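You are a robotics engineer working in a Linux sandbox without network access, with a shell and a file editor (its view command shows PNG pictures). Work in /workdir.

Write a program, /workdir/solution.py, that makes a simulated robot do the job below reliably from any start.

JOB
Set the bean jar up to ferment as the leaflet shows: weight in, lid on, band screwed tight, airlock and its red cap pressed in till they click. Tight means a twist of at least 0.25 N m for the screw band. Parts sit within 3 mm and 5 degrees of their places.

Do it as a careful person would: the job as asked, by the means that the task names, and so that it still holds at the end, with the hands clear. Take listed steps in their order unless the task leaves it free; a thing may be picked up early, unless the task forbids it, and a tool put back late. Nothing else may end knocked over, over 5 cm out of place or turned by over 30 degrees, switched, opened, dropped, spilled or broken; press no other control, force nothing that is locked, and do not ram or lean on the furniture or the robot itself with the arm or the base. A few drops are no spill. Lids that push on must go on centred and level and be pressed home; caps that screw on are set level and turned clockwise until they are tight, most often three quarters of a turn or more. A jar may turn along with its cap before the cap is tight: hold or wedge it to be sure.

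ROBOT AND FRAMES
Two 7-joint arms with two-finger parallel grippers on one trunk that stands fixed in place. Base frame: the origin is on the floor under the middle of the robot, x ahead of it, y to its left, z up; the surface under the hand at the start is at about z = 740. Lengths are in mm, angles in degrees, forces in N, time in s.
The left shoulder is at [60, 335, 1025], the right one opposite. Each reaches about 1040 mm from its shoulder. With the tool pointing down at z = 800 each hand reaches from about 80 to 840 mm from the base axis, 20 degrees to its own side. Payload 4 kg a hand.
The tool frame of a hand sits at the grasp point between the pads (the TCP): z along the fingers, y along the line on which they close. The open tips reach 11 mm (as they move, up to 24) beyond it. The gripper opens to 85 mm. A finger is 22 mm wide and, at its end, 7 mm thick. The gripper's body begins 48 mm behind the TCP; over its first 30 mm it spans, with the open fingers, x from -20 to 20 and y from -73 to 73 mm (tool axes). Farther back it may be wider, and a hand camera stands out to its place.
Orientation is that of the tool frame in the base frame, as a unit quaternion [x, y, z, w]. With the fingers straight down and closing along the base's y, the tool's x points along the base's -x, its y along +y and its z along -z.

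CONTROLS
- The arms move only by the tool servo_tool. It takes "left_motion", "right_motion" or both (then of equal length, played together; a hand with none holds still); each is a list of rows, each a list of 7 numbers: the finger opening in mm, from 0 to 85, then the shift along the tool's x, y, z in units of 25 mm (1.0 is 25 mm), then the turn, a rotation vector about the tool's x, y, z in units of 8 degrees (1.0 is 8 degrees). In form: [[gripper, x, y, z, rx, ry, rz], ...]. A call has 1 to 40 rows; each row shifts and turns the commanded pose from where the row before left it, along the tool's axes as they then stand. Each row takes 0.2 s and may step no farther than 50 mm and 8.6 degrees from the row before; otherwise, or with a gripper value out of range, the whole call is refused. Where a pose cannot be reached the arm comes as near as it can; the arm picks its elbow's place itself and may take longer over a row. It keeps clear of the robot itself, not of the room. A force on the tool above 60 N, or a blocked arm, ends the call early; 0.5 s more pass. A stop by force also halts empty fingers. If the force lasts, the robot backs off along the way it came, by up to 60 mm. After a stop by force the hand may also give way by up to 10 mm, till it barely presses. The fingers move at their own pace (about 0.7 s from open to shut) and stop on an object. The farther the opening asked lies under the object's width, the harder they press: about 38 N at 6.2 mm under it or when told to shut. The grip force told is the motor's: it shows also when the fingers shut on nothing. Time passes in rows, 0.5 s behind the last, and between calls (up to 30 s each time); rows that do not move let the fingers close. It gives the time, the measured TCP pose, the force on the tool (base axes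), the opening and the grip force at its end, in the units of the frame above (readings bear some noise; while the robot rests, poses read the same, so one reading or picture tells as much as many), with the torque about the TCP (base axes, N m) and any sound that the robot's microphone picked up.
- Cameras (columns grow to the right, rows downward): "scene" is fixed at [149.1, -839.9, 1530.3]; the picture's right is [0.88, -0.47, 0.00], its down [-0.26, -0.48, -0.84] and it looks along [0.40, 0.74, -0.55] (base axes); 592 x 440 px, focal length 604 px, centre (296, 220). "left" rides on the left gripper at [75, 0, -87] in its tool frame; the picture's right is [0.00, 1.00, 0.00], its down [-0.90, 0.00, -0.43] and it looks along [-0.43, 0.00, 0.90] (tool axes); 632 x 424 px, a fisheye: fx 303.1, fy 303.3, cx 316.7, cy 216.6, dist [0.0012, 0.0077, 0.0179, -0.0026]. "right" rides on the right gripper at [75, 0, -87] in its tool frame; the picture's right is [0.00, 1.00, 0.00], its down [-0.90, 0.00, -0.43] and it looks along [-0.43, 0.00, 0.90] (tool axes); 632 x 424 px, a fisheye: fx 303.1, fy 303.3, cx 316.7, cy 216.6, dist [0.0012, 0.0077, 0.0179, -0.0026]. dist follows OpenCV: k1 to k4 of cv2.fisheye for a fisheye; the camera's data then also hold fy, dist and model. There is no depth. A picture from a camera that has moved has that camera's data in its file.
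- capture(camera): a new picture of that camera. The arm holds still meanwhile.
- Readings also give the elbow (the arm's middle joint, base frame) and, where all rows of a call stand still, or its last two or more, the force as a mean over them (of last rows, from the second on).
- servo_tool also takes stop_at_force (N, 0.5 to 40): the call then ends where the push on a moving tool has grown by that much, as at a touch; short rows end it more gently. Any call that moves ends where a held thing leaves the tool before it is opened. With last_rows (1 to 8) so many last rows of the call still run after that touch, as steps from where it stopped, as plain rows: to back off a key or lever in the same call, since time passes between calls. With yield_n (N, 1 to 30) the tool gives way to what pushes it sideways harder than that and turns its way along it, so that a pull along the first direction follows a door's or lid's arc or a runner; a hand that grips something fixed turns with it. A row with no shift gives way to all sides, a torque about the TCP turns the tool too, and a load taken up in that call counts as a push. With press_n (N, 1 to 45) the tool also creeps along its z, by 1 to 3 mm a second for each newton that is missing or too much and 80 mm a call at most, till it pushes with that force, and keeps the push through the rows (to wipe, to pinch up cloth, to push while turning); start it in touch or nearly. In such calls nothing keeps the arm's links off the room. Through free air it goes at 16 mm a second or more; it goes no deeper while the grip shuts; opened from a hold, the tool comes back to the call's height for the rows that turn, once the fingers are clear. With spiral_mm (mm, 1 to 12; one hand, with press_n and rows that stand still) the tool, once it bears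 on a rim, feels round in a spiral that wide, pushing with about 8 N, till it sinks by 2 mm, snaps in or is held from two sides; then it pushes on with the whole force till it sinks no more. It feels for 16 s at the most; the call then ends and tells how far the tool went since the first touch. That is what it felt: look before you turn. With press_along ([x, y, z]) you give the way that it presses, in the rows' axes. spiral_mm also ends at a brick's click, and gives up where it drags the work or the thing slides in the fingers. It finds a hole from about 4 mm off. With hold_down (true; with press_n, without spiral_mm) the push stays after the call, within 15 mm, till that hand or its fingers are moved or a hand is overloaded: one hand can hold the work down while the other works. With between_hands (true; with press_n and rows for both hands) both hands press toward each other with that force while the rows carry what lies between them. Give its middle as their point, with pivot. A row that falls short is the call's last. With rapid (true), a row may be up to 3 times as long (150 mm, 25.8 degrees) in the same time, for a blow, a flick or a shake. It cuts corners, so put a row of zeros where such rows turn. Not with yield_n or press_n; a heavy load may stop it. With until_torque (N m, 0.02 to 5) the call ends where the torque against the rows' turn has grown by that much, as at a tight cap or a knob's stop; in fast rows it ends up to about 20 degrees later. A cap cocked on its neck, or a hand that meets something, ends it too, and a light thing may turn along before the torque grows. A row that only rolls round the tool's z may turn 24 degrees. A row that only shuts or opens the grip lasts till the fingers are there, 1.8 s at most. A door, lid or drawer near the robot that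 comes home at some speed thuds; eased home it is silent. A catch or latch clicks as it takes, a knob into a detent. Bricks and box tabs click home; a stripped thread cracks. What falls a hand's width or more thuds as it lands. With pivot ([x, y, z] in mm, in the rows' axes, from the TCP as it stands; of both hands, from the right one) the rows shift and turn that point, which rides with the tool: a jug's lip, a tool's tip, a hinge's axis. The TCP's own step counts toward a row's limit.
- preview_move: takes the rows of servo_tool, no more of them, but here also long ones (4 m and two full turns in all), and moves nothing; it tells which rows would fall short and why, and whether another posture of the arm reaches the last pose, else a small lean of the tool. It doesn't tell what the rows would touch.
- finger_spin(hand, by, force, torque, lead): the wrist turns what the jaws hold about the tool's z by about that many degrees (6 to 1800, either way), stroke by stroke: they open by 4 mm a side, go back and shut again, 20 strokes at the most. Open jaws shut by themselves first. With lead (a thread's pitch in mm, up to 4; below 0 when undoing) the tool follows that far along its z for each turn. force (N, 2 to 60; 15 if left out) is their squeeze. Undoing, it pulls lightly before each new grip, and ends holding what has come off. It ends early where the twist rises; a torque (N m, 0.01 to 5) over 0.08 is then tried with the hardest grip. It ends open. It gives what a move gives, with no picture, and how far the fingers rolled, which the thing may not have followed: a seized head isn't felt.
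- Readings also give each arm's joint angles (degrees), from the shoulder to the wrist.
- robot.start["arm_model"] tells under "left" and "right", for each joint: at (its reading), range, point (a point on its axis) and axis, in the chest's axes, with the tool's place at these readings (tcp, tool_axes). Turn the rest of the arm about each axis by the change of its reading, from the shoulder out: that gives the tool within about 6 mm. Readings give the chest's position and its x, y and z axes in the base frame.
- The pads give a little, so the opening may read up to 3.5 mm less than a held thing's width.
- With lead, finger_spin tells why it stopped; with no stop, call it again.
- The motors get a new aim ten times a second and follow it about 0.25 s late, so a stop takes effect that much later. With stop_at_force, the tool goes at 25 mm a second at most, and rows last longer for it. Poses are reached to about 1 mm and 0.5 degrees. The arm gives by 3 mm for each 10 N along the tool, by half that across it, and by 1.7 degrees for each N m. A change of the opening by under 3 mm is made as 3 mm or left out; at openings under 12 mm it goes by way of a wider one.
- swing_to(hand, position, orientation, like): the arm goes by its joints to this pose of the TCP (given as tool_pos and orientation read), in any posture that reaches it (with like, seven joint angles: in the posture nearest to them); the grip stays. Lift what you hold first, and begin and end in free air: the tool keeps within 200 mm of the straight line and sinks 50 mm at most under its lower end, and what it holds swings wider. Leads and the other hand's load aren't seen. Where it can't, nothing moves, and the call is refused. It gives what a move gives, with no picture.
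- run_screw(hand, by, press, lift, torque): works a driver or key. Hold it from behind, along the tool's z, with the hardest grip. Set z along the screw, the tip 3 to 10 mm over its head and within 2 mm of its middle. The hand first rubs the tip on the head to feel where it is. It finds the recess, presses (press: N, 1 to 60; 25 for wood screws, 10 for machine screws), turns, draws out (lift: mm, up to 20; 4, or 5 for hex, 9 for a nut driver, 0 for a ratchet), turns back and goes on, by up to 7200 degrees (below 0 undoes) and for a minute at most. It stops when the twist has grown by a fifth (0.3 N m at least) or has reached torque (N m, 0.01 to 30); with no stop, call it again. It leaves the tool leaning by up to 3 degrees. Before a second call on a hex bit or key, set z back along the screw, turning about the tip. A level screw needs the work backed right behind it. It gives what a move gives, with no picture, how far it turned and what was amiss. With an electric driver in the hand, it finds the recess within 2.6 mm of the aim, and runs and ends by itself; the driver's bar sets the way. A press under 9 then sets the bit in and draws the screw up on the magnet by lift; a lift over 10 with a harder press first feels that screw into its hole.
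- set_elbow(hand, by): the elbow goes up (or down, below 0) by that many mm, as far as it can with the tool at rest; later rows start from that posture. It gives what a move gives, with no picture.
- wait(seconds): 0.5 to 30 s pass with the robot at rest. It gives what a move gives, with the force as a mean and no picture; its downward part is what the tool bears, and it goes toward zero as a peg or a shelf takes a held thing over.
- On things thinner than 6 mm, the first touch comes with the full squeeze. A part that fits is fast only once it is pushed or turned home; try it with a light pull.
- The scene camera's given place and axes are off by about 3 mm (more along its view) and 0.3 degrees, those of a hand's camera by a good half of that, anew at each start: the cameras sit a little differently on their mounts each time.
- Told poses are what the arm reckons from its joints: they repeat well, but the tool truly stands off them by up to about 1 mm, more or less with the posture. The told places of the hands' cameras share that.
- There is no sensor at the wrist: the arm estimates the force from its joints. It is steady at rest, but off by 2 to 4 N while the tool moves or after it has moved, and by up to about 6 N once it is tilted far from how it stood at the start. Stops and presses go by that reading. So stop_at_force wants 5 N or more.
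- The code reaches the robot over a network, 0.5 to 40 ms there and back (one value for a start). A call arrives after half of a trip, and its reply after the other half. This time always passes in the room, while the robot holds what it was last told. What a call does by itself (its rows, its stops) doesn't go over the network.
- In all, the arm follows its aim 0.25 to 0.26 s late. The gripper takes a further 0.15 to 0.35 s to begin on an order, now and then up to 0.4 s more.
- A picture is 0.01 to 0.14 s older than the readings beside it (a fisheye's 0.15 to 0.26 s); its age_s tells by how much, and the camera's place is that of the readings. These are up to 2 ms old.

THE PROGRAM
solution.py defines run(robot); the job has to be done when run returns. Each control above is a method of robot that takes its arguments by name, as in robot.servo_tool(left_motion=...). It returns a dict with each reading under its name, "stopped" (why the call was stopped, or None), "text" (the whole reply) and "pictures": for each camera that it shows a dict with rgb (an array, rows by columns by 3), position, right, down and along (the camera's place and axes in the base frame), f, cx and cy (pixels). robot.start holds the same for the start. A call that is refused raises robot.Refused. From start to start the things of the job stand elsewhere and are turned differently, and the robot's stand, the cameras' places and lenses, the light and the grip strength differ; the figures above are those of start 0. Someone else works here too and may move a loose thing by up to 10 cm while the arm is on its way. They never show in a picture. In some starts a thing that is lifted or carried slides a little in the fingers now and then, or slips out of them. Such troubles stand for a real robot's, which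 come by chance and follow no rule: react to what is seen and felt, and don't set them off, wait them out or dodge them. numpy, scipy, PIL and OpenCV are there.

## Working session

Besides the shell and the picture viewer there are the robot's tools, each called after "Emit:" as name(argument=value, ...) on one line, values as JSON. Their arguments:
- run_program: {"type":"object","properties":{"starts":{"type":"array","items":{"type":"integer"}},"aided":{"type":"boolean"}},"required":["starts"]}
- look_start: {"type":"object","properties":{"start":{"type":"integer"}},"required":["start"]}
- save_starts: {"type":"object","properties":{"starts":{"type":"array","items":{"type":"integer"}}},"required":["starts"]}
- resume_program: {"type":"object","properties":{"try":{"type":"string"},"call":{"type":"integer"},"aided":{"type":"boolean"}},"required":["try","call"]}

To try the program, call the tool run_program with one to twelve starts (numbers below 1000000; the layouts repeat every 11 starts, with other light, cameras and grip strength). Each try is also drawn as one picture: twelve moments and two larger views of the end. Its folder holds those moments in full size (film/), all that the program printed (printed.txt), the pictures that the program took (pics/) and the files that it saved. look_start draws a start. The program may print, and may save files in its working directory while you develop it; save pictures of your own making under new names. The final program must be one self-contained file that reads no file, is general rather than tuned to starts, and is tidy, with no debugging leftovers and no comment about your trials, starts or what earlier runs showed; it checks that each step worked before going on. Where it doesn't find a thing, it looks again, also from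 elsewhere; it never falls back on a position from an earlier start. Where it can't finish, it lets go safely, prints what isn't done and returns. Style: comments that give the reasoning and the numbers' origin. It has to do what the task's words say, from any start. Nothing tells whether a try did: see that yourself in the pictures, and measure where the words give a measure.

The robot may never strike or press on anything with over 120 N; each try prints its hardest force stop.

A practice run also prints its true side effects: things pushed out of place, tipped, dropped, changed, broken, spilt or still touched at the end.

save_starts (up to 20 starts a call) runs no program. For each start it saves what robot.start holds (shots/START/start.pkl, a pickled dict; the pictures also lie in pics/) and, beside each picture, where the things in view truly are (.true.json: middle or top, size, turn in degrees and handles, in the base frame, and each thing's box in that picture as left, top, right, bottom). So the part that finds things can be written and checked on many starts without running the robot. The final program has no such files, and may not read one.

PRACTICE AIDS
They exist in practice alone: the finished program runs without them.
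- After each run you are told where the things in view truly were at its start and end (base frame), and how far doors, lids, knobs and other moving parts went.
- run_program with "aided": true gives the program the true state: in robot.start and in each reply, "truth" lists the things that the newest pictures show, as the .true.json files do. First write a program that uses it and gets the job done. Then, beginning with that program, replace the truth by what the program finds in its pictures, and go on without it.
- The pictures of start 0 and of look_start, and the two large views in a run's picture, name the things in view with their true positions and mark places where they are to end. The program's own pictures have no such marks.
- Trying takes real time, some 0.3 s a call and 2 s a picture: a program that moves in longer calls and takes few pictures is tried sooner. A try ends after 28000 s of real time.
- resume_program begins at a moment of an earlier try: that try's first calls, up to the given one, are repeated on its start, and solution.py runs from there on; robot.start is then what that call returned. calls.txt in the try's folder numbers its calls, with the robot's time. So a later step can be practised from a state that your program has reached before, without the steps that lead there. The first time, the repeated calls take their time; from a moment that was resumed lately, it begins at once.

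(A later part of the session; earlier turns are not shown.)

```bash
cd /workdir && cat src/c_arm.py
```

```text
# ---------------------------------------------------------------- the arms

UPPER_ARM, FOREARM, WRIST_TO_TCP = 420.8, 314.4, 309.0
REACH = UPPER_ARM + FOREARM - 14            # shoulder to wrist, short of a stretched elbow


def lean_of(rotation):
    return angle(rotation[:, 2], -UP)


def is_level(rotation):
    return lean_of(rotation) > 69


class Chain:
    """An arm's kinematics, from the robot's own model of it."""

    def __init__(self, model, chest, chest_axes):
        self.at, self.range = np.array(model["at"], float), np.array(model["range"], float)
        self.points = chest + np.array(model["point"], float) @ chest_axes
        self.axes = unit(np.array(model["axis"], float) @ chest_axes)
        self.tcp = chest + np.array(model["tcp"], float) @ chest_axes
        self.tool = Rotation.from_matrix((np.array(model["tool_axes"], float) @ chest_axes).T).as_matrix()
        self.shoulder = self.points[1]
        self.roll_sign = np.sign(self.axes[6] @ self.tool[:, 2])

    def forward(self, joints):
        """The tool's pose, and a point and the axis of each joint."""
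        turns = Rotation.from_rotvec(self.axes * np.radians(joints - self.at)[:, None]).as_matrix()
        rotation, origin, points, axes = np.eye(3), np.zeros(3), np.empty((7, 3)), np.empty((7, 3))
        for i in range(7):
            points[i], axes[i] = rotation @ self.points[i] + origin, rotation @ self.axes[i]
            rotation = rotation @ turns[i]
            origin = points[i] - rotation @ self.points[i]
        return rotation @ self.tcp + origin, rotation @ self.tool, points, axes

    def stretch(self, position, rotation):
        return norm(position - WRIST_TO_TCP * rotation[:, 2] - self.shoulder)

    def elbow(self, position, rotation):
        """The elbow's place when it is 15 degrees off its highest, well clear of the table."""
        line = position - WRIST_TO_TCP * rotation[:, 2] - self.shoulder
        along = (UPPER_ARM ** 2 - FOREARM ** 2 + norm(line) ** 2) / (2 * norm(line))
        line = unit(line)
        out = turn(line, -15 * np.sign(self.shoulder[1])) @ unit(UP - line * line[2])
        return self.shoulder + along * line + np.sqrt(max(UPPER_ARM ** 2 - along ** 2, 0)) * out

    def posture(self, position, rotation):
        """Joint angles for the pose with that elbow, or None. Of the two ways to bend
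        the wrist, a level hand takes the one that leaves the last joint more room."""
        if not 255 < self.stretch(position, rotation) < REACH + 4:
            return None
        elbow, joints = self.elbow(position, rotation), vec(0, 40, -15, 100, 0, 30, 0)
        for _ in range(80):
            at, facing, points, axes = self.forward(joints)
            side = unit(np.cross(points[5] - points[1], points[3] - points[1]))
            error = np.r_[position - at, 300 * Rotation.from_matrix(rotation @ facing.T).as_rotvec(),
                          side @ (elbow - points[3])]
            if np.abs(error).max() < 0.5:
                ways = [(way + 180) % 360 - 180
                        for way in (joints, joints * [1, 1, 1, 1, 1, -1, 1] + [0, 0, 0, 0, 180, 0, 180])]
                joints = min(ways, key=lambda way: abs(way[6 if is_level(rotation) else 4]))
                return joints if abs(joints[5]) < self.range[5, 1] - 3 else None
            jacobian = np.vstack([np.cross(axes, at - points).T, 300 * axes.T,
                                  np.cross(axes, points[3] - points) @ side * (np.arange(7) < 3)])
            change = np.degrees(jacobian.T @ np.linalg.solve(jacobian @ jacobian.T + 100 * np.eye(7), error))
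            joints = joints + change * min(1, 25 / np.abs(change).max())
        return None

    def at_ease(self, position, rotation):
        """Whether the pose leaves the elbow and the last joint room to move either way,
        with the wrist still bent as it is with the fingers down."""
        if not 300 < self.stretch(position, rotation) < REACH:
            return False
        joints = self.posture(position, rotation)
        return joints is not None and joints[5] > 15 and abs(joints[6]) < self.range[6, 1] - 13


class Arm:
    """One arm with its hand and camera. position, rotation and opening are what it was
    last told; rows add to these, not to the measured pose."""

    def __init__(self, robot, readings, side):
        self.robot, self.readings, self.side = robot, readings, side
        self.chain = Chain(robot.start["arm_model"][side], np.array(readings["chest position"], float),
                           np.array(readings["chest axes"], float))
        self.outward = float(np.sign(self.chain.shoulder[1]))
        self.position, self.rotation, _ = self.measured()
        self.opening = 85.0
        self.mount = self.cast = self.other = None
        self.load = None                    # (shape, its pose in the tool frame) of what is held
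        self.lost = None                    # (shape, where it was) of what last slipped out
        self.clicked = False

    def reading(self, name):
        return np.array(self.readings[f"{self.side}_{name}"], float)

    def measured(self):
        return (self.reading("tool_pos"), Rotation.from_quat(self.reading("orientation")).as_matrix(),
                float(self.reading("gripper_width")))

    def call(self, control, **arguments):
        try:
            reply = getattr(self.robot, control)(**arguments)
        except self.robot.Refused as refusal:
            self.take_over()
            raise Trouble(f"the robot refused a move of the {self.side} arm: {refusal}") from None
        self.readings.update(reply)
        self.clicked |= any(word in str(reply.get("heard")) for word in ("snap", "click"))
        stopped = str(reply["stopped"])
        slipped = "left the tool" in stopped and f"{self.other.side} hand" not in stopped
        if self.load and (slipped or self.measured()[2] < 3):
            self.lost, self.load = (self.load[0], self.holding().centre), None
            self.take_over()
            raise Trouble(f"the {self.lost[0].name} slipped out of the fingers")
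        return reply

    def take_over(self):
        """After a call that ended on its own, the arm is told to be where it is."""
        self.position, self.rotation, _ = self.measured()

    def look(self):
        # A picture is up to 0.26 s old, so the arm has to have been at rest that long.
        self.call("wait", seconds=0.5)
        picture = self.call("capture", camera=self.side)["pictures"][self.side]
        return View(picture, [self.measured(), self.other.measured()], self.mount, self.cast)

    def within_reach(self, position, rotation):
        """The position, drawn level toward the shoulder as far as it has to be."""
        while self.chain.stretch(position, rotation) > REACH:
            inward = (self.chain.shoulder - position + WRIST_TO_TCP * rotation[:, 2]) * FLAT
            if norm(inward) < 10:
                break
            position = position + 3 * unit(inward)
        return position

    def roll_to(self, position, rotation):
        """How far to roll about the tool's z on the way to this pose: the way round
        that keeps the last joint within its range."""
        leaned = turn_onto(self.rotation[:, 2], rotation[:, 2]) @ self.rotation
        roll = azimuth_of(leaned.T @ rotation[:, 0])
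        goal = self.chain.posture(position, rotation) if abs(roll) > 20 else None
        if goal is None:
            return roll
        now = self.reading("joint angles")
        last = (goal[6] + (0 if goal[5] * now[5] > 0 else 180) + 180) % 360 - 180
        wanted = self.chain.roll_sign * (last - now[6])
        return min((roll, roll - 360, roll + 360), key=lambda way: abs(way - wanted))

    def course(self, corners, rotation, step=40.0):
        """Poses a row apart through the corners, with the turn spread over the level
        part of the way. A row may turn 8.6 degrees."""
        lean_axis = np.cross(self.rotation[:, 2], rotation[:, 2])
        lean, roll = angle(self.rotation[:, 2], rotation[:, 2]), self.roll_to(corners[-1], rotation)
        corners = [self.position, *corners]
        legs = np.diff(corners, axis=0)
        shares = np.linalg.norm(legs * FLAT, axis=1) + 1e-3 * np.linalg.norm(legs, axis=1) + 1e-9
        shares /= shares.sum()
        poses, done = [], 0.0
        for corner, leg, share in zip(corners, legs, shares):
            rows = int(max(norm(leg) / step, share * np.hypot(lean, roll) / 7.5) + 0.999) or 1
            for part in np.arange(1, rows + 1) / rows:
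                t = done + share * part
                facing = turn(lean_axis, lean * t) @ self.rotation @ turn(UP, roll * t)
                poses.append((corner + leg * part, facing))
            done += share
        return poses

    def follow(self, poses, touch=None, pressing=False):
        """Runs through the poses. With touch (N) it ends at a contact and tells whether it did."""
        for first in range(0, len(poses), 40):
            rows = []
            for position, rotation in poses[first:first + 40]:
                shift = (position - self.position) @ self.rotation / 25
                twist = Rotation.from_matrix(self.rotation.T @ rotation).as_rotvec(degrees=True) / 8
                rows.append([float(value) for value in (self.opening, *shift, *twist)])
                self.position, self.rotation = position, rotation
            arguments = {f"{self.side}_motion": rows, **({"stop_at_force": touch} if touch else {})}
            stopped = self.call("servo_tool", **arguments)["stopped"]
            if stopped:
                self.take_over()
                if touch and "force" in stopped:
                    return True
                raise Trouble(f"the {self.side} arm was stopped: {stopped}")
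        # At 3 mm for 10 N, a push just short of a touch leaves the tool that far behind.
        position, rotation, _ = self.measured()
        off = norm(position - self.position) > 6 or angle(rotation[:, 2], self.rotation[:, 2]) > 4
        if off and not pressing:
            self.take_over()
            if not touch:
                raise Trouble(f"the {self.side} arm did not get where it was sent")
        return off

    def move(self, position, rotation=None, step=40.0, **options):
        return self.follow(self.course([position], self.rotation if rotation is None else rotation, step), **options)

    def shift(self, by, step=20.0, **options):
        return self.move(self.position + by, step=step, **options)

    def fingers(self, opening):
        """Opens or shuts the hand and gives the width that it came to."""
        self.opening = float(min(opening, 85))
        if opening > 0:
            self.load = None
        self.follow([(self.position, self.rotation)], pressing=True)
        return self.measured()[2]

    def swing(self, position, rotation):
        """To the pose by the joints. Between fingers down and fingers level, rows would
        let the elbow sink onto the table."""
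        joints = self.chain.posture(position, rotation)
        if joints is None:
            raise Trouble(f"the {self.side} arm has no posture for its next step")
        reply = self.call("swing_to", hand=self.side, position=position.tolist(), like=joints.tolist(),
                          orientation=Rotation.from_matrix(rotation).as_quat().tolist())
        self.take_over()
        if reply["stopped"] or norm(self.position - position) > 8:
            raise Trouble(f"the {self.side} arm was stopped in a swing: {reply['stopped']}")

    def mind_elbow(self):
        """Rows let the elbow wander round the line from shoulder to wrist; this brings it back up."""
        sag = self.chain.elbow(self.position, self.rotation)[2] - self.reading("elbow")[2]
        if sag > 40:
            self.call("set_elbow", hand=self.side, by=float(sag))

    def holding(self):
        """The pose of what is held, in the base frame."""
        position, rotation, _ = self.measured()
        return Pose(position + rotation @ self.load[1].centre, rotation @ self.load[1].axis)

    def hold(self, shape, pose):
        """Notes what is held. The pads centre it between them and square it to their faces."""
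        position, rotation, _ = self.measured()
        between = vec(1, 0, 1)
        self.load = shape, Pose((pose.centre - position) @ rotation * between, unit(pose.axis @ rotation * between))

    def holds(self, shape):
        return self.load is not None and self.load[0] is shape

    def spans(self, width):
        """Whether the shut fingers have that width between them. It may read 3.5 mm less."""
        return -4 < self.measured()[2] - width < 3

    def boxes(self):
        """The hand and what it holds."""
        boxes = hand_boxes(self.measured()[2])
        if self.load:
            points = self.load[0].cloud(self.load[1])
            boxes = np.vstack([boxes, [[points.min(0), points.max(0)]]])
        return boxes

    def cloud(self):
        position, rotation, opening = self.measured()
        return position + box_points(hand_boxes(opening)) @ rotation.T

    def bearing(self, place):
        return azimuth_of(place - self.chain.shoulder)


def clearance(boxes, position, rotation, points):
    """How near the boxes of a hand at this pose come to any of the points (60 at most)."""
    local = (points - position) @ rotation
    local = local[((local > boxes[:, 0].min(0) - 60) & (local < boxes[:, 1].max(0) + 60)).all(1)]
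    if not len(local):
        return 60.0
    outside = np.maximum(boxes[:, :1] - local, local - boxes[:, 1:])
    gaps = np.linalg.norm(np.maximum(outside, 0), axis=2) + np.minimum(outside.max(2), 0)
    return float(min(gaps.min(), 60.0))


def lowest(boxes, position, rotation):
    """The height of the lowest corner of the boxes."""
    return position[2] + (boxes * rotation[2]).min(1).sum(1).min()
```

```bash
cd /workdir && sed -n 1,360p src/d_job.py
```

```text
# ---------------------------------------------------------------- the job

# How a part is held: its width between the pads, the height on it that the finger
# tips come down to, where its axis should point in the tool frame, and by how many
# degrees it may miss that. The weight allows least: the fingers follow it into the jar.
Grip = namedtuple("Grip", "width tips axis leeway")
GRIPS = {WEIGHT: Grip(14.5, 13, -UP, 4), LID: Grip(20, 11, -UP, 13), BAND: Grip(62, 4.5, -UP, 13),
         AIRLOCK: Grip(32, 42, vec(1, 0, 0), 13), CAP: Grip(38, 3.5, -UP, 13)}

# The height of a part's foot: on what it would land if it missed, once it has entered,
# and when it is home. The jar's rim is at 875 and its beans reach to 842.
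Seat = namedtuple("Seat", "missed entered home")
SEATS = {WEIGHT: Seat(875, 842, 842), LID: Seat(875, 869, 869), BAND: Seat(875, 869, 862.5),
         AIRLOCK: Seat(892, 883, 874), CAP: Seat(967, 958, 956)}

# The right hand takes the jar from this azimuth, which lies mid-range for its wrist;
# the left hand comes from above with its camera turned away from the right one's.
SIDE = 70
LEVEL = tool_frame(SIDE, 90, SIDE)
OVER_JAR = tool_frame(SIDE - 90)
WORK_SPOT = vec(480, -40, TABLE)        # both hands reach over it with their fingers down
# The right hand's way from fingers down to fingers level, by the joints: it leads through
# a straight wrist, which by the arm's model keeps the tool within 40 mm of these poses.
WRIST_FLIP = [(vec(520, -350, 950), tool_frame(0, 20, 0)), (vec(600, -350, 980), tool_frame(15, 50, 15)),
              (vec(470, -300, 950), LEVEL)]
FOUND = 0.75             # a match in a plan above this is the thing itself
MATCH = 0.45             # so is a fit with this share of its outline
LEAN = 48                # the most that a hand can lean at the table, with its camera underneath
TOUCH = 7                # N; the force reading wanders by 4 N in a move
ATTEMPTS = 8             # for each step


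def foot_of(shape, pose):
    return pose.centre - pose.axis * shape.height / 2


class Job:
    def __init__(self, robot):
        readings = dict(robot.start)
        self.left, self.right = self.arms = [Arm(robot, readings, side) for side in ("left", "right")]
        self.left.other, self.right.other = self.right, self.left
        self.first_views = {arm: View(robot.start["pictures"][arm.side], [arm.measured(), arm.other.measured()], None, None)
                            for arm in self.arms}
        self.places = {}                    # where each loose thing was last seen
        self.disturbed = set()              # the parts that may no longer lie the usual way up
        self.mounted = []                   # the parts that are on the jar, or are taken to be
        self.boards = self.leaflet = np.zeros((0, 3))
        self.jar = self.jar_home = None     # the middle of the jar, now and where it was picked up
        self.jar_in_doubt = False

    # ------------------------------------------------------------ getting about

    def obstacles(self, arm, but=None):
        things = [(shape, pose) for shape, pose in self.places.items() if shape is not but]
        if self.jar is not None and not arm.holds(JAR):
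            things += [(JAR, Pose(self.jar, UP))]
            things += [(shape, shape.resting(self.jar, SEATS[shape].entered)) for shape in self.mounted]
        return np.vstack([self.leaflet, arm.other.cloud(), *(shape.cloud(pose) for shape, pose in things)])

    def travel(self, arm, position, rotation):
        """Takes the hand to a pose by the lowest way that keeps 20 mm from everything."""
        if is_level(arm.rotation) != is_level(rotation):
            first, *others = WRIST_FLIP[::1 if is_level(rotation) else -1]
            self.travel(arm, *first)
            try:
                for pose in others:
                    arm.swing(*pose)
            except Trouble:
                # Rows cannot go on from a straight wrist, so it swings back to fingers down.
                for pose in WRIST_FLIP[1::-1]:
                    arm.swing(*pose)
                raise
        elif min(lean_of(arm.rotation), lean_of(rotation)) > 20 and angle(arm.rotation[:, 2], rotation[:, 2]) > 40:
            # The short way from one lean to another may lead through a straight wrist too.
            down = turn_onto(arm.rotation[:, 2], -UP) @ arm.rotation
            self.travel(arm, arm.within_reach(arm.position + 20 * UP, down), down)
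        boxes, points = arm.boxes(), self.obstacles(arm)

        def room(poses):
            return min(min(clearance(boxes, *pose, points), lowest(boxes, *pose) - BOARD) for pose in poses)

        if room([(position, rotation)]) < 3:
            raise Unreachable(f"there is no room for the {arm.side} hand where it is needed")
        wanted = min(20, room([(arm.position, arm.rotation), (position, rotation)]) - 2)
        routes = []
        for height in (0, 860, 920, 980, 1040, 1100):
            corners = [vec(*end[:2], height) for end in (arm.position, position) if end[2] < height - 5]
            poses = [(arm.within_reach(*pose), pose[1]) for pose in arm.course(corners + [position], rotation)]
            routes.append((min(room(poses), wanted), poses))
            if routes[-1][0] == wanted:
                break
        gap, poses = max(routes, key=lambda route: route[0])
        if gap < min(wanted, 5):
            raise Unreachable(f"the {arm.side} hand finds no free way")
        arm.follow(poses)
        arm.mind_elbow()

    def park(self, arm):
        self.travel(arm, vec(440, 280 * arm.outward, 1020), tool_frame(0))

    def free_spot(self, near, others):
        """A place on the bare table, near the given one, with room for a hand around it."""
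        spots = near + np.mgrid[-60:41:10, -70:71:10, 0:1].reshape(3, -1).T
        room = np.zeros(len(spots))
        for points, wanted in (([pose.centre for pose in self.places.values()] + others, 170), (self.boards, 60)):
            if len(points):
                room = np.minimum(room, np.linalg.norm((spots[:, None] - points)[..., :2], axis=2).min(1) - wanted)
        return spots[np.argmax(room - 0.3 * np.linalg.norm(spots - near, axis=1))]

    # ------------------------------------------------------------ finding things

    def overlook(self, arm, x, y):
        """A view straight down from over (x, y); the camera looks 25 degrees off the fingers."""
        position = vec(x, y, 1020)
        bearing = arm.bearing(position)
        rotation = tool_frame(bearing, 25, bearing)
        self.travel(arm, arm.within_reach(position, rotation), rotation)
        return arm.look()

    def survey(self):
        """Calibrates the hand cameras and notes where everything lies."""
        views = []
        for arm, first in self.first_views.items():
            arm.cast = first.cast
            second = self.overlook(arm, 640, 170 * arm.outward)
            mounts = [mount for mount in map(measure_mount, (first, second)) if mount is not None]
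            arm.mount = np.mean(mounts, 0) if mounts else None
            views.append(View(second.picture, second.hands, arm.mount, arm.cast))
        plan = Plan(views)
        self.boards, self.leaflet = plan.boards(), plan.leaflet()
        for shape in GRIPS:
            found = plan.find(shape)
            if found.support > FOUND:
                self.places[shape] = found
        jar = self.match(plan, JAR)
        self.jar = jar.centre if jar.support > 0.3 else None

    def match(self, plan, shape):
        """The thing's rough place in a plan. What shows of the jar from above is the widest part on it."""
        for part in (BAND, LID, WEIGHT):
            if shape is JAR and part in self.mounted:
                found = plan.find(part, SEATS[part].home - BOARD)
                return Fit(*JAR.resting(found.centre, TABLE), found.support)
        return plan.find(shape, any_way=shape in self.disturbed)

    def search(self, arm, shape):
        """Looks for a thing from one place after another and yields where it may be: a clear
        match at once, and in the end the doubtful ones, likeliest first."""
        stations = [(600, 170), (460, 170), (460, 400), (660, 400), (720, 150), (600, 0), (460, 0)]
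        leads, tried = [], []
        while stations or leads:
            if stations:
                x, y = stations.pop(0)
                with suppress(Unreachable):
                    view = self.overlook(arm, x, y * arm.outward)
                    leads.append(self.match(Plan([view], jar=None if shape is JAR else self.jar), shape))
            leads = [lead for lead in leads if lead.support > 0.5 and all(norm(lead.centre - at) > 40 for at in tried)]
            best = max(leads, key=support_of, default=None)
            if best and (best.support > 0.9 or not stations):
                tried.append(best.centre)
                yield best

    def close_views(self, arm, place, variant):
        """Two views of a place from 190 mm off and 110 mm apart, which gives its depth
        to about 1 mm. Each variant looks from another side."""
        boxes, points, bearing = arm.boxes(), self.obstacles(arm), arm.bearing(place)
        for distance in (80, 130, 190):
            for roll in np.roll([0, 40, -40, 80, -80], -variant):
                for lean in (0, 12, 24, 36):
                    rotation = tool_frame(bearing + roll, lean, bearing)
                    ends = [place + rotation @ [0, aside, -distance] for aside in (-55, 55)]
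                    if all(arm.chain.at_ease(end, rotation) and lowest(boxes, end, rotation) > BOARD + 30
                           and clearance(boxes, end, rotation, points) > 20 for end in ends):
                        views = []
                        for end in sorted(ends, key=lambda end: norm(end - arm.position)):
                            self.travel(arm, end, rotation)
                            views.append(arm.look())
                        return views
        raise Unreachable(f"the {arm.side} hand cannot get a close look")

    def locate(self, arm, shape):
        """The exact pose of a loose part."""
        for lead in chain([self.places[shape]] if shape in self.places else [], self.search(arm, shape)):
            self.places[shape] = lead
            with suppress(Unreachable):
                for variant in range(3):
                    found = self.look_closely(arm, shape, variant) if shape in self.places else None
                    if found and found.support > MATCH:
                        self.places[shape] = self.settled(shape, found)
                        return self.places[shape]
            self.places.pop(shape, None)
        raise Unreachable(f"the {shape.name} is not made out anywhere")

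    def look_closely(self, arm, shape, variant):
        """Fits the part in two close views of where it was last seen. If it is not there,
        this only notes its new place, or forgets the old one, and gives None."""
        guesses = [self.places[shape]]
        expected = guesses[0].centre
        views = self.close_views(arm, expected, variant)
        if expected[2] < BOARD + 60:
            # Anything may have been moved by 100 mm since it was last seen.
            plan = Plan(views, around(expected, 130), self.jar)
            peg = plan.find(PEG)
            if peg.support > 0.6 and arm is self.right:
                self.places[PEG] = peg
            for other, last in list(self.places.items()):
                found = self.match(plan, other)
                if found.support > FOUND and norm((found.centre - last.centre) * FLAT) < 130:
                    self.places[other] = found
            matches = plan.matches(shape, any_way=shape in self.disturbed)
            self.places[shape] = best = matches[0]
            if best.support < 0.55:
                del self.places[shape]
            if best.support < 0.55 or norm((best.centre - expected) * FLAT) > 35:
                return None
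            guesses = [guess for guess in matches[:1 if shape is AIRLOCK else None]
                       if norm((guess.centre - best.centre) * FLAT) < 25]
        return max((fit(shape, guess, views, shift=(5, 5, 4), tilt=(10, 10, 10)) for guess in guesses), key=merit_of)

    @staticmethod
    def settled(shape, pose):
        """A part that is nearly at rest on the table or a board is exactly so."""
        for tilt in shape.rests:
            for ground in (TABLE, BOARD):
                rest = shape.resting(pose.centre, ground, tilt, azimuth_of(pose.axis))
                if angle(pose.axis, rest.axis) < 4 and norm(pose.centre - rest.centre) < 3:
                    return rest
        return Pose(pose.centre, pose.axis)

    # ------------------------------------------------------------ picking up

    def plan_grasp(self, arm, shape, pose):
        """The best way to take the part: position and rotation of the hand, the width between
        its pads and the room to leave it. A part that has tumbled is taken by its widest
        section, with the hand as far round toward its top as it gets."""
        grip, points = GRIPS[shape], self.obstacles(arm, but=shape)
        bearing, frame = arm.bearing(pose.centre), frame_of(pose.axis)
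        tumbled = shape is not AIRLOCK and angle(pose.axis, UP) > 60
        width = 2 * shape.radius if tumbled else grip.width
        wanted = 90 if shape is AIRLOCK else 0
        options = []
        # The pads close across the axis; roll turns them round it, pitch tips the hand over it.
        for roll in range(0, 360, 10):
            y = frame @ heading(roll)
            for pitch in range(-180, 180, 6):
                z = turn(y, pitch) @ -pose.axis
                rotation = np.column_stack([np.cross(y, z), y, z])
                lean, askew = lean_of(rotation), angle(pose.axis @ rotation, grip.axis)
                if lean < LEAN + 1 and (tumbled or abs(abs(pitch) - wanted) < 61):
                    # A part that is held askew has to be set down and taken again.
                    cost = (askew + 40 * (askew > grip.leeway) + 0.3 * lean + 20 * abs(y[2])
                            + 0.04 * angle(rotation[:, 0] * FLAT, heading(bearing)))
                    options.append((cost, pitch, rotation))
        best = (np.inf,)
        shut, ground = hand_boxes(width), shape.cloud(pose)[:, 2].min()
        waist = shape.corners[shape.corners[:, 0] > shape.radius - 1, 1].mean()
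        for cost, pitch, rotation in sorted(options, key=lambda option: option[0]):
            if cost >= best[0]:
                break
            # The point on the axis that the pads' last 12 mm (airlock: 20 mm) are centred on.
            # It lies high enough for their lowest corner to pass over the ground or the lid's disc.
            depth = 10 if shape is AIRLOCK else 6
            if tumbled:
                anchor = pose.centre + waist * pose.axis
                anchor[2] = max(anchor[2], ground + 3 + np.abs(rotation[2]) @ [11, 0, depth])
            else:
                anchor = foot_of(shape, pose) + pose.axis * (grip.tips + np.abs(heading(pitch)) @ [depth, 11, 0])
            for higher in (0, 2):
                position = anchor - rotation[:, 2] * (tip_reach(width) - depth + higher)
                if not arm.chain.at_ease(position, rotation):
                    break
                if min(lowest(shut, position, rotation) - TABLE, clearance(shut, position, rotation, self.boards)) < 2:
                    continue
                for play in (18, 9):
                    boxes = hand_boxes(width + play)
                    gap = min(clearance(boxes, position - back * rotation[:, 2], rotation, points) for back in (0, 25, 55))
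                    total = cost + 5 * higher + (18 - play) + 3 * max(12 - gap, 0)
                    if gap > 1 and total < best[0]:
                        best = total, position, rotation, width, play
                break
        if len(best) == 1:
            raise Unreachable(f"the {arm.side} hand cannot get at the {shape.name}")
        return best[1:]

    def grasp(self, arm, shape):
        pose = self.locate(arm, shape)
        position, rotation, width, play = self.plan_grasp(arm, shape, pose)
        arm.fingers(width + play)
        self.travel(arm, position - 55 * rotation[:, 2], rotation)
        # Two last looks, since the part may be moved while the hand is on its way. Then a tenth
        # of its outline is found at most; neighbours and shadows may hide two thirds of it.
        for goal in (arm.position, position):
            if arm.move(goal, step=5, touch=TOUCH + 3):
                raise Trouble(f"the fingers met something on their way to the {shape.name}")
            seen = fit(shape, pose, [arm.look()], shift=(1, 1, 0.7), tilt=(1, 1, 1))
            if seen.support < 0.2 or norm(seen.centre - pose.centre) > 4:
                raise Trouble(f"the {shape.name} is no longer where it was")
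        arm.fingers(0)
        if not arm.spans(width):
            raise Trouble(f"the fingers have no hold on the {shape.name}")
        arm.hold(shape, seen)
        del self.places[shape]
        arm.move(arm.within_reach(arm.position + 55 * UP, rotation), step=15)

    def lies_straight(self, arm, view):
        """Measures how the part sits in the fingers, where it can slide and swivel only
        along the pads, and tells whether it can be put on the jar like that."""
        shape = arm.load[0]
        grip = GRIPS[shape]
        for slack in (2, 6):
            found = fit(shape, arm.holding(), [view], shift=(slack, 0.3, slack), tilt=(2 * slack, 0.5, 2 * slack),
                        axes=arm.rotation)
            if found.support > MATCH:
                arm.hold(shape, found)
                return arm.spans(grip.width) and angle(arm.load[1].axis, grip.axis) < grip.leeway + 3
        return False

    def pick_up(self, arm, shape):
        """Ends with the part held the way that it is put on the jar. One that lies upside
        down takes two or three turns by way of the table."""
        for _ in range(5):
            try:
                if arm.load is None:
                    self.grasp(arm, shape)
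            finally:
                self.disturbed.add(shape)
            if self.lies_straight(arm, arm.look()):
                return
            self.put_down(arm)
        raise Trouble(f"the {shape.name} does not come to lie straight in the fingers")

    def put_down(self, arm):
        """Lays the held part on the bare table, as nearly the usual way up as the hand can lean.
        It leans sideways, so that it can come back from the other side and turn the part on."""
        shape, held = arm.load
        width, boxes, points = arm.measured()[2], arm.boxes(), self.obstacles(arm)
        spots = [self.free_spot(vec(500, y * arm.outward, TABLE), [self.jar]) for y in (260, 400, 130)]
        options = []
        for (rank, spot), roll in product(enumerate(spots), range(-180, 180, 20)):
            rotation = tool_frame(arm.bearing(spot) + roll)
            axis = rotation @ held.axis
            usual = axis * FLAT if shape is AIRLOCK else UP
            # Tilted by under 55 degrees, any part falls onto its foot. If that is out of reach,
            # it is stood squarely on its side; from a few degrees off it would topple back.
            left = angle(axis, usual) - LEAN
            left = max(left, 90 if left > 55 and 90 in shape.rests else 0)
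            rotation = turn(np.cross(axis, usual), angle(axis, usual) - left) @ rotation
            # The move ends at a touch, 4 mm too low for the part or with the hand still 2 mm clear.
            foot = shape.cloud(Pose(rotation @ held.centre, rotation @ held.axis))[:, 2].min() + 4
            position = spot - rotation @ held.centre * FLAT - min(foot, lowest(hand_boxes(width), 0 * UP, rotation) - 2) * UP
            if all(arm.chain.at_ease(at, rotation) and clearance(boxes, at, rotation, points) > 20
                   for at in (position, position + 55 * UP)):
                cost = 200 * rank + abs(roll) + 400 * abs(rotation[:, 2] @ heading(arm.bearing(spot)))
                options.append((cost, position, rotation))
        if not options:
            raise Trouble(f"there is no room to lay the {shape.name} down")
        _, position, rotation = min(options, key=lambda option: option[0])
        self.travel(arm, position + 55 * UP, rotation)
```

```bash
cd /workdir && sed -n 360,705p src/d_job.py; cat dev/hook.py; cat dev/prov.py; cat dev/tumble.py
```

```text
        self.travel(arm, position + 55 * UP, rotation)
        arm.move(position, step=3, touch=TOUCH)
        self.places[shape] = arm.holding()
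        arm.fingers(width + 18)
        arm.shift(-50 * rotation[:, 2])

    # ------------------------------------------------------------ the jar

    def jar_marks(self):
        """What tells the jar's place, best first, as (shape, its middle's height over the jar's).
        The glass is faint, so what is already on the jar serves as its mark."""
        marks = [(JAR, TABLE)] if LID not in self.mounted else []
        if LID in self.mounted and AIRLOCK not in self.mounted:
            marks += [(GROMMET, SEATS[AIRLOCK].missed - GROMMET.height)]
        if BAND in self.mounted:
            marks += [(BAND, SEATS[BAND].home)]
        return [(shape, foot - TABLE + (shape.height - JAR.height) / 2) for shape, foot in marks]

    def sight_jar(self, views, place):
        """Measures where the jar stands, near that place, and tells whether it is there."""
        for shape, rise in self.jar_marks():
            guess = Pose(JAR.resting(place, TABLE).centre + rise * UP, UP)
            found = fit(shape, guess, views, shift=(2.5, 2.5, 0.5), tilt=(0.2, 0.2, 0.2))
            if found.support > 0.35:
                self.jar, self.jar_in_doubt = JAR.resting(found.centre, TABLE).centre, False
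                return True
        # A jar that is held cannot have gone anywhere.
        self.jar_in_doubt = not self.right.holds(JAR)
        return not self.jar_in_doubt

    def top_views(self, arm, variant):
        top = SEATS[CAP if AIRLOCK in self.mounted else LID].missed
        return self.close_views(arm, vec(*self.jar[:2], top), variant)

    def find_jar(self, arm, variant=0):
        """Finds the jar from above and gives two close views of its top."""
        lost, leads = self.jar is None, self.search(arm, JAR)
        for variant in range(variant, variant + 4):
            if lost:
                lead = next(leads, None)
                if lead is None:
                    break
                self.jar = lead.centre
            before, views = self.jar, self.top_views(arm, variant)
            rough = self.match(Plan(views, around(before, 130)), JAR).centre
            lost = not (self.sight_jar(views, rough) or self.sight_jar(views, before))
            if not lost and norm(self.jar - before) < 30:
                return views
        raise Trouble("the jar is not made out")

    def take_jar(self, pitch):
        """The right hand takes the jar by its side. At a pitch of 72 degrees it passes over
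        the parts on the boards; at 90 it leaves the most room over the jar's mouth."""
        arm, rotation = self.right, tool_frame(SIDE, pitch, SIDE)

        def grip(back):
            return vec(*self.jar[:2], 832) - (back + (5 if pitch < 90 else 9)) * heading(SIDE)

        arm.fingers(85)
        self.travel(arm, grip(90), rotation)
        # A finger tips the jar with less force than the arm can feel, so between two looks
        # it goes 20 mm at most once it is near; the jar rocks back from that.
        for back in (55, 37, 18, 0):
            if not self.sight_jar([arm.look()], self.jar):
                raise Trouble("the jar is no longer where it was")
            if arm.move(grip(back), step=5, touch=TOUCH + 3):
                raise Trouble("the fingers met something on their way to the jar")
        arm.fingers(0)
        if not arm.spans(2 * JAR.radius):
            raise Trouble("the fingers have no hold on the jar")
        arm.hold(JAR, Pose(self.jar, UP))
        self.jar = arm.holding().centre

    def set_jar_down(self):
        """Lowers the jar onto the table, first righting it if it has swivelled in the fingers."""
        arm = self.right
        (shape, rise), held = self.jar_marks()[0], arm.holding()
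        found = fit(shape, Pose(held.centre + rise * held.axis, held.axis), [arm.look()],
                    shift=(4, 0.3, 4), tilt=(6, 0.5, 6), axes=arm.rotation)
        if found.support > MATCH and angle(found.axis, UP) > 3:
            arm.hold(JAR, Pose(found.centre - rise * found.axis, found.axis))
            arm.move(arm.position, turn_onto(found.axis, UP) @ arm.rotation)
        arm.shift((TABLE - 3 - foot_of(JAR, arm.holding())[2]) * UP, step=2, touch=TOUCH)
        self.jar = JAR.resting(arm.holding().centre, TABLE).centre

    def release_jar(self):
        arm = self.right
        if foot_of(JAR, arm.holding())[2] > TABLE + 3:
            self.set_jar_down()
        arm.fingers(85)
        arm.shift(-75 * heading(SIDE))

    def move_jar(self, place):
        """Carries the jar to the place, 14 mm over whatever lies on its way."""
        arm = self.right
        self.take_jar(72)
        if self.jar_home is None:
            self.jar_home = self.jar
        points = np.vstack([self.boards, *(shape.cloud(pose) for shape, pose in self.places.items())])
        way = np.linspace(self.jar, place, 30)[:, None, :2]
        passed = np.linalg.norm(way - points[:, :2], axis=2).min(0) < JAR.radius + 8
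        arm.shift((points[passed, 2].max(initial=TABLE) + 14 - TABLE) * UP, step=5)
        arm.shift((place - self.jar) * FLAT, step=15)
        self.release_jar()

    def hold_jar(self):
        """Ends with the right hand round the jar, at a spot where the left hand works over it."""
        self.park(self.left)
        self.find_jar(self.right)
        spot = self.free_spot(WORK_SPOT, [])
        if norm((spot - self.jar) * FLAT) > 25:
            self.move_jar(spot)
        self.take_jar(90)

    def leave_jar(self):
        self.park(self.left)
        if self.right.holds(JAR):
            self.release_jar()
        self.park(self.right)

    def return_jar(self):
        if self.jar_home is not None:
            self.find_jar(self.right)
            if norm(self.jar - self.jar_home) > 25:
                self.move_jar(self.jar_home)
                self.find_jar(self.right)

    # ------------------------------------------------------------ putting on

    def aim(self, shape, view):
        """Where the part has to come down. The airlock may lean by a degree, which moves its
        rim by more than the cap's play of 1.4 mm, so the cap is aimed at the rim itself."""
        if not self.sight_jar([view], self.jar):
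            raise Trouble("the jar is no longer where it was")
        if shape is CAP:
            guess = AIRLOCK.resting(self.jar, SEATS[AIRLOCK].home)
            found = fit(AIRLOCK, guess, [view], shift=(1, 1, 0.5), tilt=(1, 1, 1))
            if found.support > 0.8:
                return found.centre + found.axis * AIRLOCK.height / 2
        return self.jar

    def put_on(self, arm):
        """Lowers the held part into its place. The height at which it stops tells whether
        it went in; if not, all is measured again and it is tried a little aside."""
        shape = arm.load[0]
        seat = SEATS[shape]
        nominal = {AIRLOCK: LEVEL, CAP: tool_frame(0)}.get(shape, OVER_JAR)
        over = SEATS[AIRLOCK if shape is BAND else shape].missed + 8
        # Drawn back by about its offset, the camera is over the jar and the part is out of its
        # way. Right on the axis, the airlock's rim hides the lid, which is as white as the rim.
        # A level hand needs only 5 mm to see the grommet past its own palm.
        back = 5 * nominal[:, 2] if shape is AIRLOCK else (75 if shape is CAP else 60) * nominal[:, 0]
        toward, across = heading(SIDE), heading(SIDE + 90)
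        for nudge in (0 * UP, 0 * UP, -1.8 * toward, 1.8 * toward, 1.8 * across, -1.8 * across):
            self.travel(arm, shape.resting(self.jar - back, over + 15).centre - nominal @ arm.load[1].centre, nominal)
            view = arm.look()
            if not self.lies_straight(arm, view):
                self.put_down(arm)
                raise Trouble(f"the {shape.name} has shifted in the fingers")
            aim, held = self.aim(shape, view) + nudge, arm.load[1]
            rotation = turn_onto(nominal @ held.axis, UP) @ nominal
            start = shape.resting(aim, over).centre - rotation @ held.centre
            arm.follow(arm.course([start + 6 * UP, start], rotation, step=12))
            # The arm stops up to 1 mm from where it is told; that much is made up.
            arm.shift((aim - foot_of(shape, arm.holding())) * FLAT)
            arm.shift((seat.entered - 4 - foot_of(shape, arm.holding())[2]) * UP, step=2, touch=TOUCH)
            if foot_of(shape, arm.holding())[2] < seat.entered + min(0.45 * (seat.missed - seat.entered), 5):
                return
            arm.move(start + 10 * UP, step=5)
        raise Trouble(f"the {shape.name} does not go into its place")

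    def press(self, arm, force, depth):
        """Pushes down until it clicks, the force is reached or the tool has sunk by depth.
        The arm is a spring of 2 to 3 N a mm, so 2 mm steps raise the push gently."""
        start, height = arm.position, arm.measured()[0][2]
        rest = arm.reading("contact_force")[2]
        while (not arm.clicked and arm.reading("contact_force")[2] - rest < force
               and height - arm.measured()[0][2] < depth and start[2] - arm.position[2] < depth + 35):
            try:
                arm.shift(-2 * UP, pressing=True)
            except Trouble:
                # The jolt of the click itself may stop the arm.
                if not arm.clicked:
                    raise
        sunk = height - arm.measured()[0][2]
        arm.move(start - (sunk - 1.5) * UP, step=4, pressing=True)

    def let_go(self, arm):
        """Leaves the part on the jar. A push fit is first pressed as hard as the grip bears."""
        shape = arm.load[0]
        if shape in (AIRLOCK, CAP):
            self.press(arm, *((22, 12) if shape is AIRLOCK else (15, 4)))
        self.mounted.append(shape)
        # Inside the jar's mouth the fingers have only 5 mm to open by.
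        arm.fingers(GRIPS[shape].width + (5 if shape is WEIGHT else 16))
        self.back_off(arm)

    def check_seat(self, arm, shape, fastened):
        """Checks by sight that the part stands on the jar's axis, home if it is fastened. One
        that is neither seated nor fastened counts as loose again, where it was seen, if it was."""
        seat = SEATS[shape]
        play = 0 if fastened else (seat.entered - seat.home) / 2
        # The limits are 3 mm and 5 degrees, plus what a fit errs by. A push fit may lean until it is pressed.
        lean = 12 if arm is self.right and not fastened else 7
        for variant in range(2):
            views = self.top_views(arm, variant) if arm is self.left else self.find_jar(arm, variant)
            wanted = shape.resting(self.jar, seat.home + play)
            found = fit(shape, wanted, views, shift=(2, 2, 2 + play), tilt=(3, 3, 3))
            off = foot_of(shape, found) - foot_of(shape, wanted)
            if found.support > 0.3 and norm(off * FLAT) < 4 and abs(off[2]) < 3.5 + play and angle(found.axis, UP) < lean:
                return
        if not fastened:
            self.mounted.remove(shape)
            if shape is not AIRLOCK:
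                guess = Plan(views, around(self.jar, 40)).find(shape, seat.missed - BOARD)
                found = max(found, fit(shape, guess, views, shift=(5, 5, 8), tilt=(15, 15, 15)), key=support_of)
            if found.support > MATCH:
                self.places[shape] = found
        raise Trouble(f"the {shape.name} does not sit on the jar as it should")

    def stack(self, shape):
        """Puts the part on the jar, from wherever it is by now."""
        arm = self.right if shape in (AIRLOCK, CAP) else self.left
        if shape not in self.mounted:
            try:
                self.pick_up(arm, shape)
            except Unreachable:
                # It may lie under the other hand.
                self.leave_jar()
                raise
            arm.clicked = False
            self.put_on(arm)
            self.let_go(arm)
        self.check_seat(arm, shape, fastened=arm.clicked)

    def tighten(self):
        """Screws the band down. 0.45 N m at the wrist leaves a margin over the 0.25 asked for."""
        arm = self.left
        if not self.right.holds(JAR):
            self.hold_jar()
        position = vec(*self.jar[:2], SEATS[BAND].entered + 5 + tip_reach(GRIPS[BAND].width))
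        self.travel(arm, position + 40 * UP, OVER_JAR)
        arm.fingers(76)
        if arm.move(position, step=5, touch=TOUCH + 3):
            raise Trouble("the fingers met something on their way to the band")
        reply = arm.call("finger_spin", hand=arm.side, by=900, force=30, torque=0.45, lead=4)
        arm.take_over()
        arm.fingers(85)
        self.back_off(arm)
        if "torque asked" not in str(reply["stopped"]):
            raise Trouble("the band has not come tight")
        self.check_seat(arm, BAND, fastened=True)

    def click_in(self, shape):
        """Puts a push fit on the jar. If it has not clicked by then, the finger tips press
        on its top, with up to 50 N, which is more than any such fit needs."""
        arm = self.right
        self.stack(shape)
        if not arm.clicked:
            # The tips stand on the airlock's rim, or near the middle of the cap.
            opening = 22 if shape is AIRLOCK else 14
            position = vec(*self.jar[:2], SEATS[shape].entered + shape.height + tip_reach(opening))
            self.travel(arm, position + 25 * UP, tool_frame(0))
            arm.fingers(opening)
            if not arm.move(position - 14 * UP, step=2, touch=TOUCH) and not arm.clicked:
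                raise Trouble(f"the finger tips missed the {shape.name}")
            self.press(arm, 42, 14)
            self.back_off(arm)
            self.check_seat(arm, shape, fastened=True)

    # ------------------------------------------------------------ when something goes wrong

    def back_off(self, arm):
        """Draws the hand out of wherever it is, and opens it fully if it is empty."""
        if not arm.load and arm.opening == 0:
            arm.fingers(arm.measured()[2] + 16)
        if is_level(arm.rotation):
            arm.shift(30 * UP if arm.load else -70 * arm.rotation[:, 2] * FLAT)
        else:
            arm.move(arm.within_reach(arm.position + 60 * UP, arm.rotation), step=10)
        if not arm.load:
            arm.fingers(85)

    def recover(self):
        """After a step has failed: gets the hands clear and takes stock."""
        for arm in self.arms:
            arm.take_over()
            if arm.lost:
                (shape, place), arm.lost = arm.lost, None
                if shape is JAR:
                    self.jar, self.jar_in_doubt = JAR.resting(place, TABLE).centre, True
                elif norm((place - self.jar) * FLAT) < 40:
                    self.mounted.append(shape)
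                else:
                    self.places[shape] = shape.resting(place, BOARD)
            if arm.holds(JAR):
                if foot_of(JAR, arm.holding())[2] > TABLE + 3 or angle(arm.rotation[:, 2], LEVEL[:, 2]) > 3:
                    self.release_jar()
            elif clearance(arm.boxes(), arm.position, arm.rotation, self.obstacles(arm)) < 20 or arm.position[2] < 800:
                self.back_off(arm)
            elif not arm.load:
                arm.fingers(85)
        if self.jar_in_doubt:
            self.free_hands()
            self.park(self.left)
            self.find_jar(self.right)

    def free_hands(self):
        for arm in self.arms:
            if arm.load and not arm.holds(JAR):
                self.put_down(arm)

    def manage(self, step, attempts=ATTEMPTS):
        """Tries a step until it works, and tells whether it did."""
        for attempt in range(attempts):
            try:
                if attempt:
                    self.recover()
                step()
                return True
            except Trouble as trouble:
                print(f"Trouble: {trouble}.")
        return False


def run(robot):
    job = Job(robot)
    steps = [("look over the table", job.survey),
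             ("take hold of the jar", job.hold_jar),
             ("put the weight in", lambda: job.stack(WEIGHT)),
             ("put the lid on", lambda: job.stack(LID)),
             ("set the band on", lambda: job.stack(BAND)),
             ("screw the band tight", job.tighten),
             ("let go of the jar", job.leave_jar),
             ("press the airlock in", lambda: job.click_in(AIRLOCK)),
             ("press the red cap on", lambda: job.click_in(CAP))]
    undone = []
    for name, step in steps:
        if undone or not job.manage(step):
            undone.append(name)
    # Done or not, nothing stays in the hands and the jar goes back to where it stood.
    ending = [("get the hands clear", job.recover), ("lay the held part down", job.free_hands),
              ("let go of the jar", job.leave_jar)] if undone else []
    ending += [("put the jar back", job.return_jar), ("draw the hands back", job.leave_jar)]
    undone += [name for name, step in ending if not job.manage(step, 4)]
    print("Not done: " + ", ".join(undone) + "." if undone else "Done: the jar is set up to ferment.")


# ======== development hook (not part of the final program)
import pickle as _pk, traceback as _tb, sys as _sys, time as _time
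np.set_printoptions(linewidth=250, formatter={'float_kind': lambda x: '%.1f' % x})
_NM = {WEIGHT: 'pickle weight', LID: 'vented lid', BAND: 'screw band', CAP: 'airlock cap', AIRLOCK: 'airlock', JAR: 'bean jar', GROMMET: 'vented lid'}
_S = dict(n=0, truth={}, t=0, calls=0, fits=[])
_logf = []
_print0 = print
def print(*a):
    if not _logf: _logf.append(open('log.txt', 'w', buffering=1))
    t = ' '.join(map(str, a))
    if t.startswith('Trouble:'): return
    _logf[0].write(t + '\n')
    if any(w in t for w in ('TROUBLE', 'CRASH', 'END t', 'GAVE', 'DONE', 'Not done', 'Done')): _print0(t[-900:] if 'CRASH' in t else t[:150])
def _who(k=2, n=2):
    f = _sys._getframe(k); out = []
    while f and len(out) < n:
        nm = f.f_code.co_name
        if not nm.startswith(('_', '<')) and nm not in ('call', 'follow', 'move', 'shift'): out.append(nm)
        f = f.f_back
    return '<'.join(out)
_call0 = Arm.call
def _call(self, control, **a):
    try: r = _call0(self, control, **a)
    except Trouble:
        _S['calls'] += 1; r = self.readings; _S['t'] = r['time']
        print('%6.1f #%d FAILED CALL %s %s %s pos %s w %s | %s | %s' % (_S['t'], _S['calls'], self.side[0], control, _who(n=3), self.reading('tool_pos'), self.measured()[2], (r.get('stopped') or '')[:60], r.get('heard'))); raise
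    _S['t'] = r.get('time', _S['t']); _S['calls'] += 1
    tr = r.get('truth')
    if tr and control == 'capture':
        for t in (tr.get('things', tr) if isinstance(tr, dict) else tr): _S['truth'][t['name']] = dict(t, when=_S['n'])
    if (r.get('stopped') and not (a.get('stop_at_force') and 'as was asked' in r['stopped'] and _who(n=1) in ('put_on', 'set_jar_down', 'put_down', 'click_in'))) or r.get('heard') or control in ('finger_spin', 'set_elbow'):
        print('%6.1f #%d %s %s %s pos %s F %s w %s J %s | %s | %s %s' % (_S['t'], _S['calls'], self.side[0], control, _who(), self.reading('tool_pos'), self.reading('contact_force'), self.measured()[2], self.reading('joint angles').round().astype(int).tolist(), (r.get('stopped') or '').replace('the force on the tool changed by as much as was asked', 'TOUCH')[:60], r.get('heard') or '', r.get('fingers rolled') or ''))
    return r
Arm.call = _call
_look0 = Arm.look
def _look(self):
    v = _look0(self); v.n = _S['n']
    v.truth = {k: t for k, t in _S['truth'].items() if t['when'] == v.n}
    pic = dict(v.picture); pic['rgb'] = cv2.imencode('.png', pic['rgb'])[1]
    _pk.dump(dict(pic=pic, hands=v.hands, mount=self.mount, cast=self.cast, truth=v.truth, who=_who(), side=self.side, load=self.load and (self.load[0].name, tuple(self.load[1]))), open('v%03d.pkl' % v.n, 'wb'))
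    _S['n'] += 1
    return v
Arm.look = _look
def _err(shape, f, views):
    t = None
    for v in views: t = getattr(v, 'truth', {}).get(_NM.get(shape), t)
    if not t: return ''
    return 'err %s' % (f.centre - np.array(t['centre'], float)) + (' tt %s' % t['tilt'] if t.get('tilt') not in (0, 90) else '')
_fit0 = fit
def fit(shape, guess, views, shift, tilt, axes=np.eye(3)):
    f = _fit0(shape, guess, views, shift, tilt, axes)
    print('%6.1f   fit%d %-7s %s v%s s %.2f m %.0f c %s d %s tilt %.1f %s' % (_S['t'], len(_S['fits']), shape.name[-7:], _who(), [getattr(v, 'n', -1) for v in views], f.support, f.merit, f.centre, f.centre - guess.centre, angle(f.axis, UP), _err(shape, f, views)))
    _S['fits'].append(dict(shape=[k for k, s in globals().items() if s is shape][0], guess=(guess.centre, guess.axis), views=[getattr(v, 'n', -1) for v in views], eyes=[v.eye for v in views], shift=shift, tilt=tilt, axes=axes, fit=tuple(f), who=_who()))
    return f
_find0 = Plan.find
def _find(self, shape, *a, **k):
    f = _find0(self, shape, *a, **k)
    if f.support > 0.6 or 'look_closely' not in _who(n=2): print('%6.1f   find %-7s %s s %.2f c %s %s' % (_S['t'], shape.name[-7:], _who(n=2), f.support, f.centre, _err(shape, f, self.views)))
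    return f
Plan.find = _find
_plan0 = Job.plan_grasp
def _plan(self, arm, shape, pose, *a):
    t = _time.process_time(); r = _plan0(self, arm, shape, pose, *a)
    print('%6.1f   grasp %s pos %s cam az %.0f lean %.0f askew %.0f width %.0f (%.1f s)' % (_S['t'], shape.name, r[0], azimuth_of(r[1][:, 0]), angle(r[1][:, 2], -UP), angle(pose.axis @ r[1], GRIPS[shape].axis), r[2], _time.process_time() - t))
    return r
Job.plan_grasp = _plan
_shift0 = Arm.shift
def _shift(self, by, *a, **k):
    if _who(n=1) == 'put_on':
        aim = _sys._getframe(1).f_locals['aim'] - _sys._getframe(1).f_locals['nudge']
        before = foot_of(self.load[0], self.holding()) - aim * FLAT
        r = _shift0(self, by, *a, **k)
        if k.get('touch'): print('%6.1f   DESCENT %s foot %s -> %s' % (_S['t'], self.load[0].name, before, foot_of(self.load[0], self.holding()) - aim * FLAT))
        return r
    r = _shift0(self, by, *a, **k)
    if _who(n=1) == 'press': print('       press', self.reading('tool_pos'), self.reading('contact_force'))
    return r
Arm.shift = _shift
def _init(self, *a):
    Exception.__init__(self, *a); print('%6.1f #%d TROUBLE %s: %s' % (_S['t'], _S['calls'], _who(), a[0]))
Trouble.__init__ = _init
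_run0 = run
def run(robot):
    try: _run0(robot)
    except Trouble: pass
    except Exception: print('CRASH', _tb.format_exc()[-1200:])
    finally:
        _pk.dump(_S['fits'], open('fits.pkl', 'wb')); print('END t %.0f calls %d pics %d' % (_S['t'], _S['calls'], _S['n']))


# ======== development: lets go of parts on purpose to exercise the recovery (not part of the final program)
_P = dict(plan=None)
_follow0 = Arm.follow
def _follow(self, poses, touch=None, pressing=False):
    if _P['plan'] is None:
        rng = np.random.default_rng(int(abs(self.robot.start['pictures']['left']['rgb'].astype(np.int64).sum())) % 100000)
        _P['rng'] = rng
        parts = [WEIGHT, LID, BAND, AIRLOCK, CAP]
        _P['plan'] = {parts[i]: str(rng.choice(['mid', 'mid', 'end', 'over'])) for i in rng.choice(5, 2, replace=False)}
        print('DONE plan', {s.name: v for s, v in _P['plan'].items()})
    mode = self.load and _P['plan'].get(self.load[0])
    who = _who(n=3)
    if mode and ((mode in ('mid', 'end') and who.startswith('travel<put_on')) or (mode == 'over' and who.startswith('put_on'))):
        del _P['plan'][self.load[0]]
        k = len(poses) if mode != 'mid' else max(1, int(len(poses) * _P['rng'].uniform(0.3, 0.9)))
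        _follow0(self, poses[:k], pressing=True)
        print('DONE provoke', self.load[0].name, mode, 'at', foot_of(self.load[0], self.holding()))
        self.robot.servo_tool(**{self.side + '_motion': [[min(85, self.measured()[2] + (20 if self.load[0] is not BAND else 12)), 0, 0, 0, 0, 0, 0]] * 3})
        if mode == 'over':
            lift = (25 * UP) @ self.rotation / 25
            self.robot.servo_tool(**{self.side + '_motion': [[min(85, self.measured()[2] + 20), *map(float, lift), 0, 0, 0]] * (2 if self.load[0] is not AIRLOCK else 4)})
        self.call('servo_tool', **{self.side + '_motion': [[0, 0, 0, 0, 0, 0, 0]]})
    return _follow0(self, poses, touch, pressing)
Arm.follow = _follow


# ======== development: drops parts on purpose and picks them up again (not part of the final program)
CHEAT = False
_fit1 = _fit0
def _fit0(shape, guess, views, shift, tilt, axes=np.eye(3)):
    f = _fit1(shape, guess, views, shift, tilt, axes)
    t = [getattr(v, 'truth', {}).get(_NM.get(shape)) for v in views]; t = t[0] or t[-1]
    if CHEAT and t and abs(angle(f.axis, UP) - t['tilt']) < 12 and norm(f.centre - t['centre']) < 4: f = f._replace(merit=f.merit + 1000)
    return f
def _run0(robot):
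    job = Job(robot); rng = np.random.default_rng(int(abs(robot.start['pictures']['left']['rgb'].astype(np.int64).sum())) % 100000)
    job.manage(job.survey)
    for shape in (WEIGHT, LID, BAND, CAP):
        arm = job.right if shape is CAP else job.left
        job.park(arm.other)
        for k in range(4):
            if not job.manage(lambda: job.pick_up(arm, shape), 3):
                print('GAVE UP', shape.name); job.manage(job.recover, 2); job.manage(job.free_hands, 2); break
            t = _S['truth'].get(_NM[shape]); print('DONE held', shape.name, 'tilt', t and t['tilt'], 't %.0f' % _S['t'])
            if k == 3:
                job.put_down(arm); break
            pos = vec(rng.uniform(480, 680), rng.uniform(150, 330) * arm.outward, rng.uniform(830, 890)); b = arm.bearing(pos)
            for _ in range(20):
                d = b + rng.choice([-1, 1]) * rng.uniform(60, 110); R = tool_frame(d, rng.uniform(30, 70), d)
                if arm.chain.at_ease(pos, R) and not is_level(R): break
            job.manage(lambda: job.travel(arm, pos, R), 1)
            if arm.load:
                place = arm.holding().centre
                arm.fingers(85); arm.call('wait', seconds=2); job.places[shape] = shape.resting(place, BOARD)
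```

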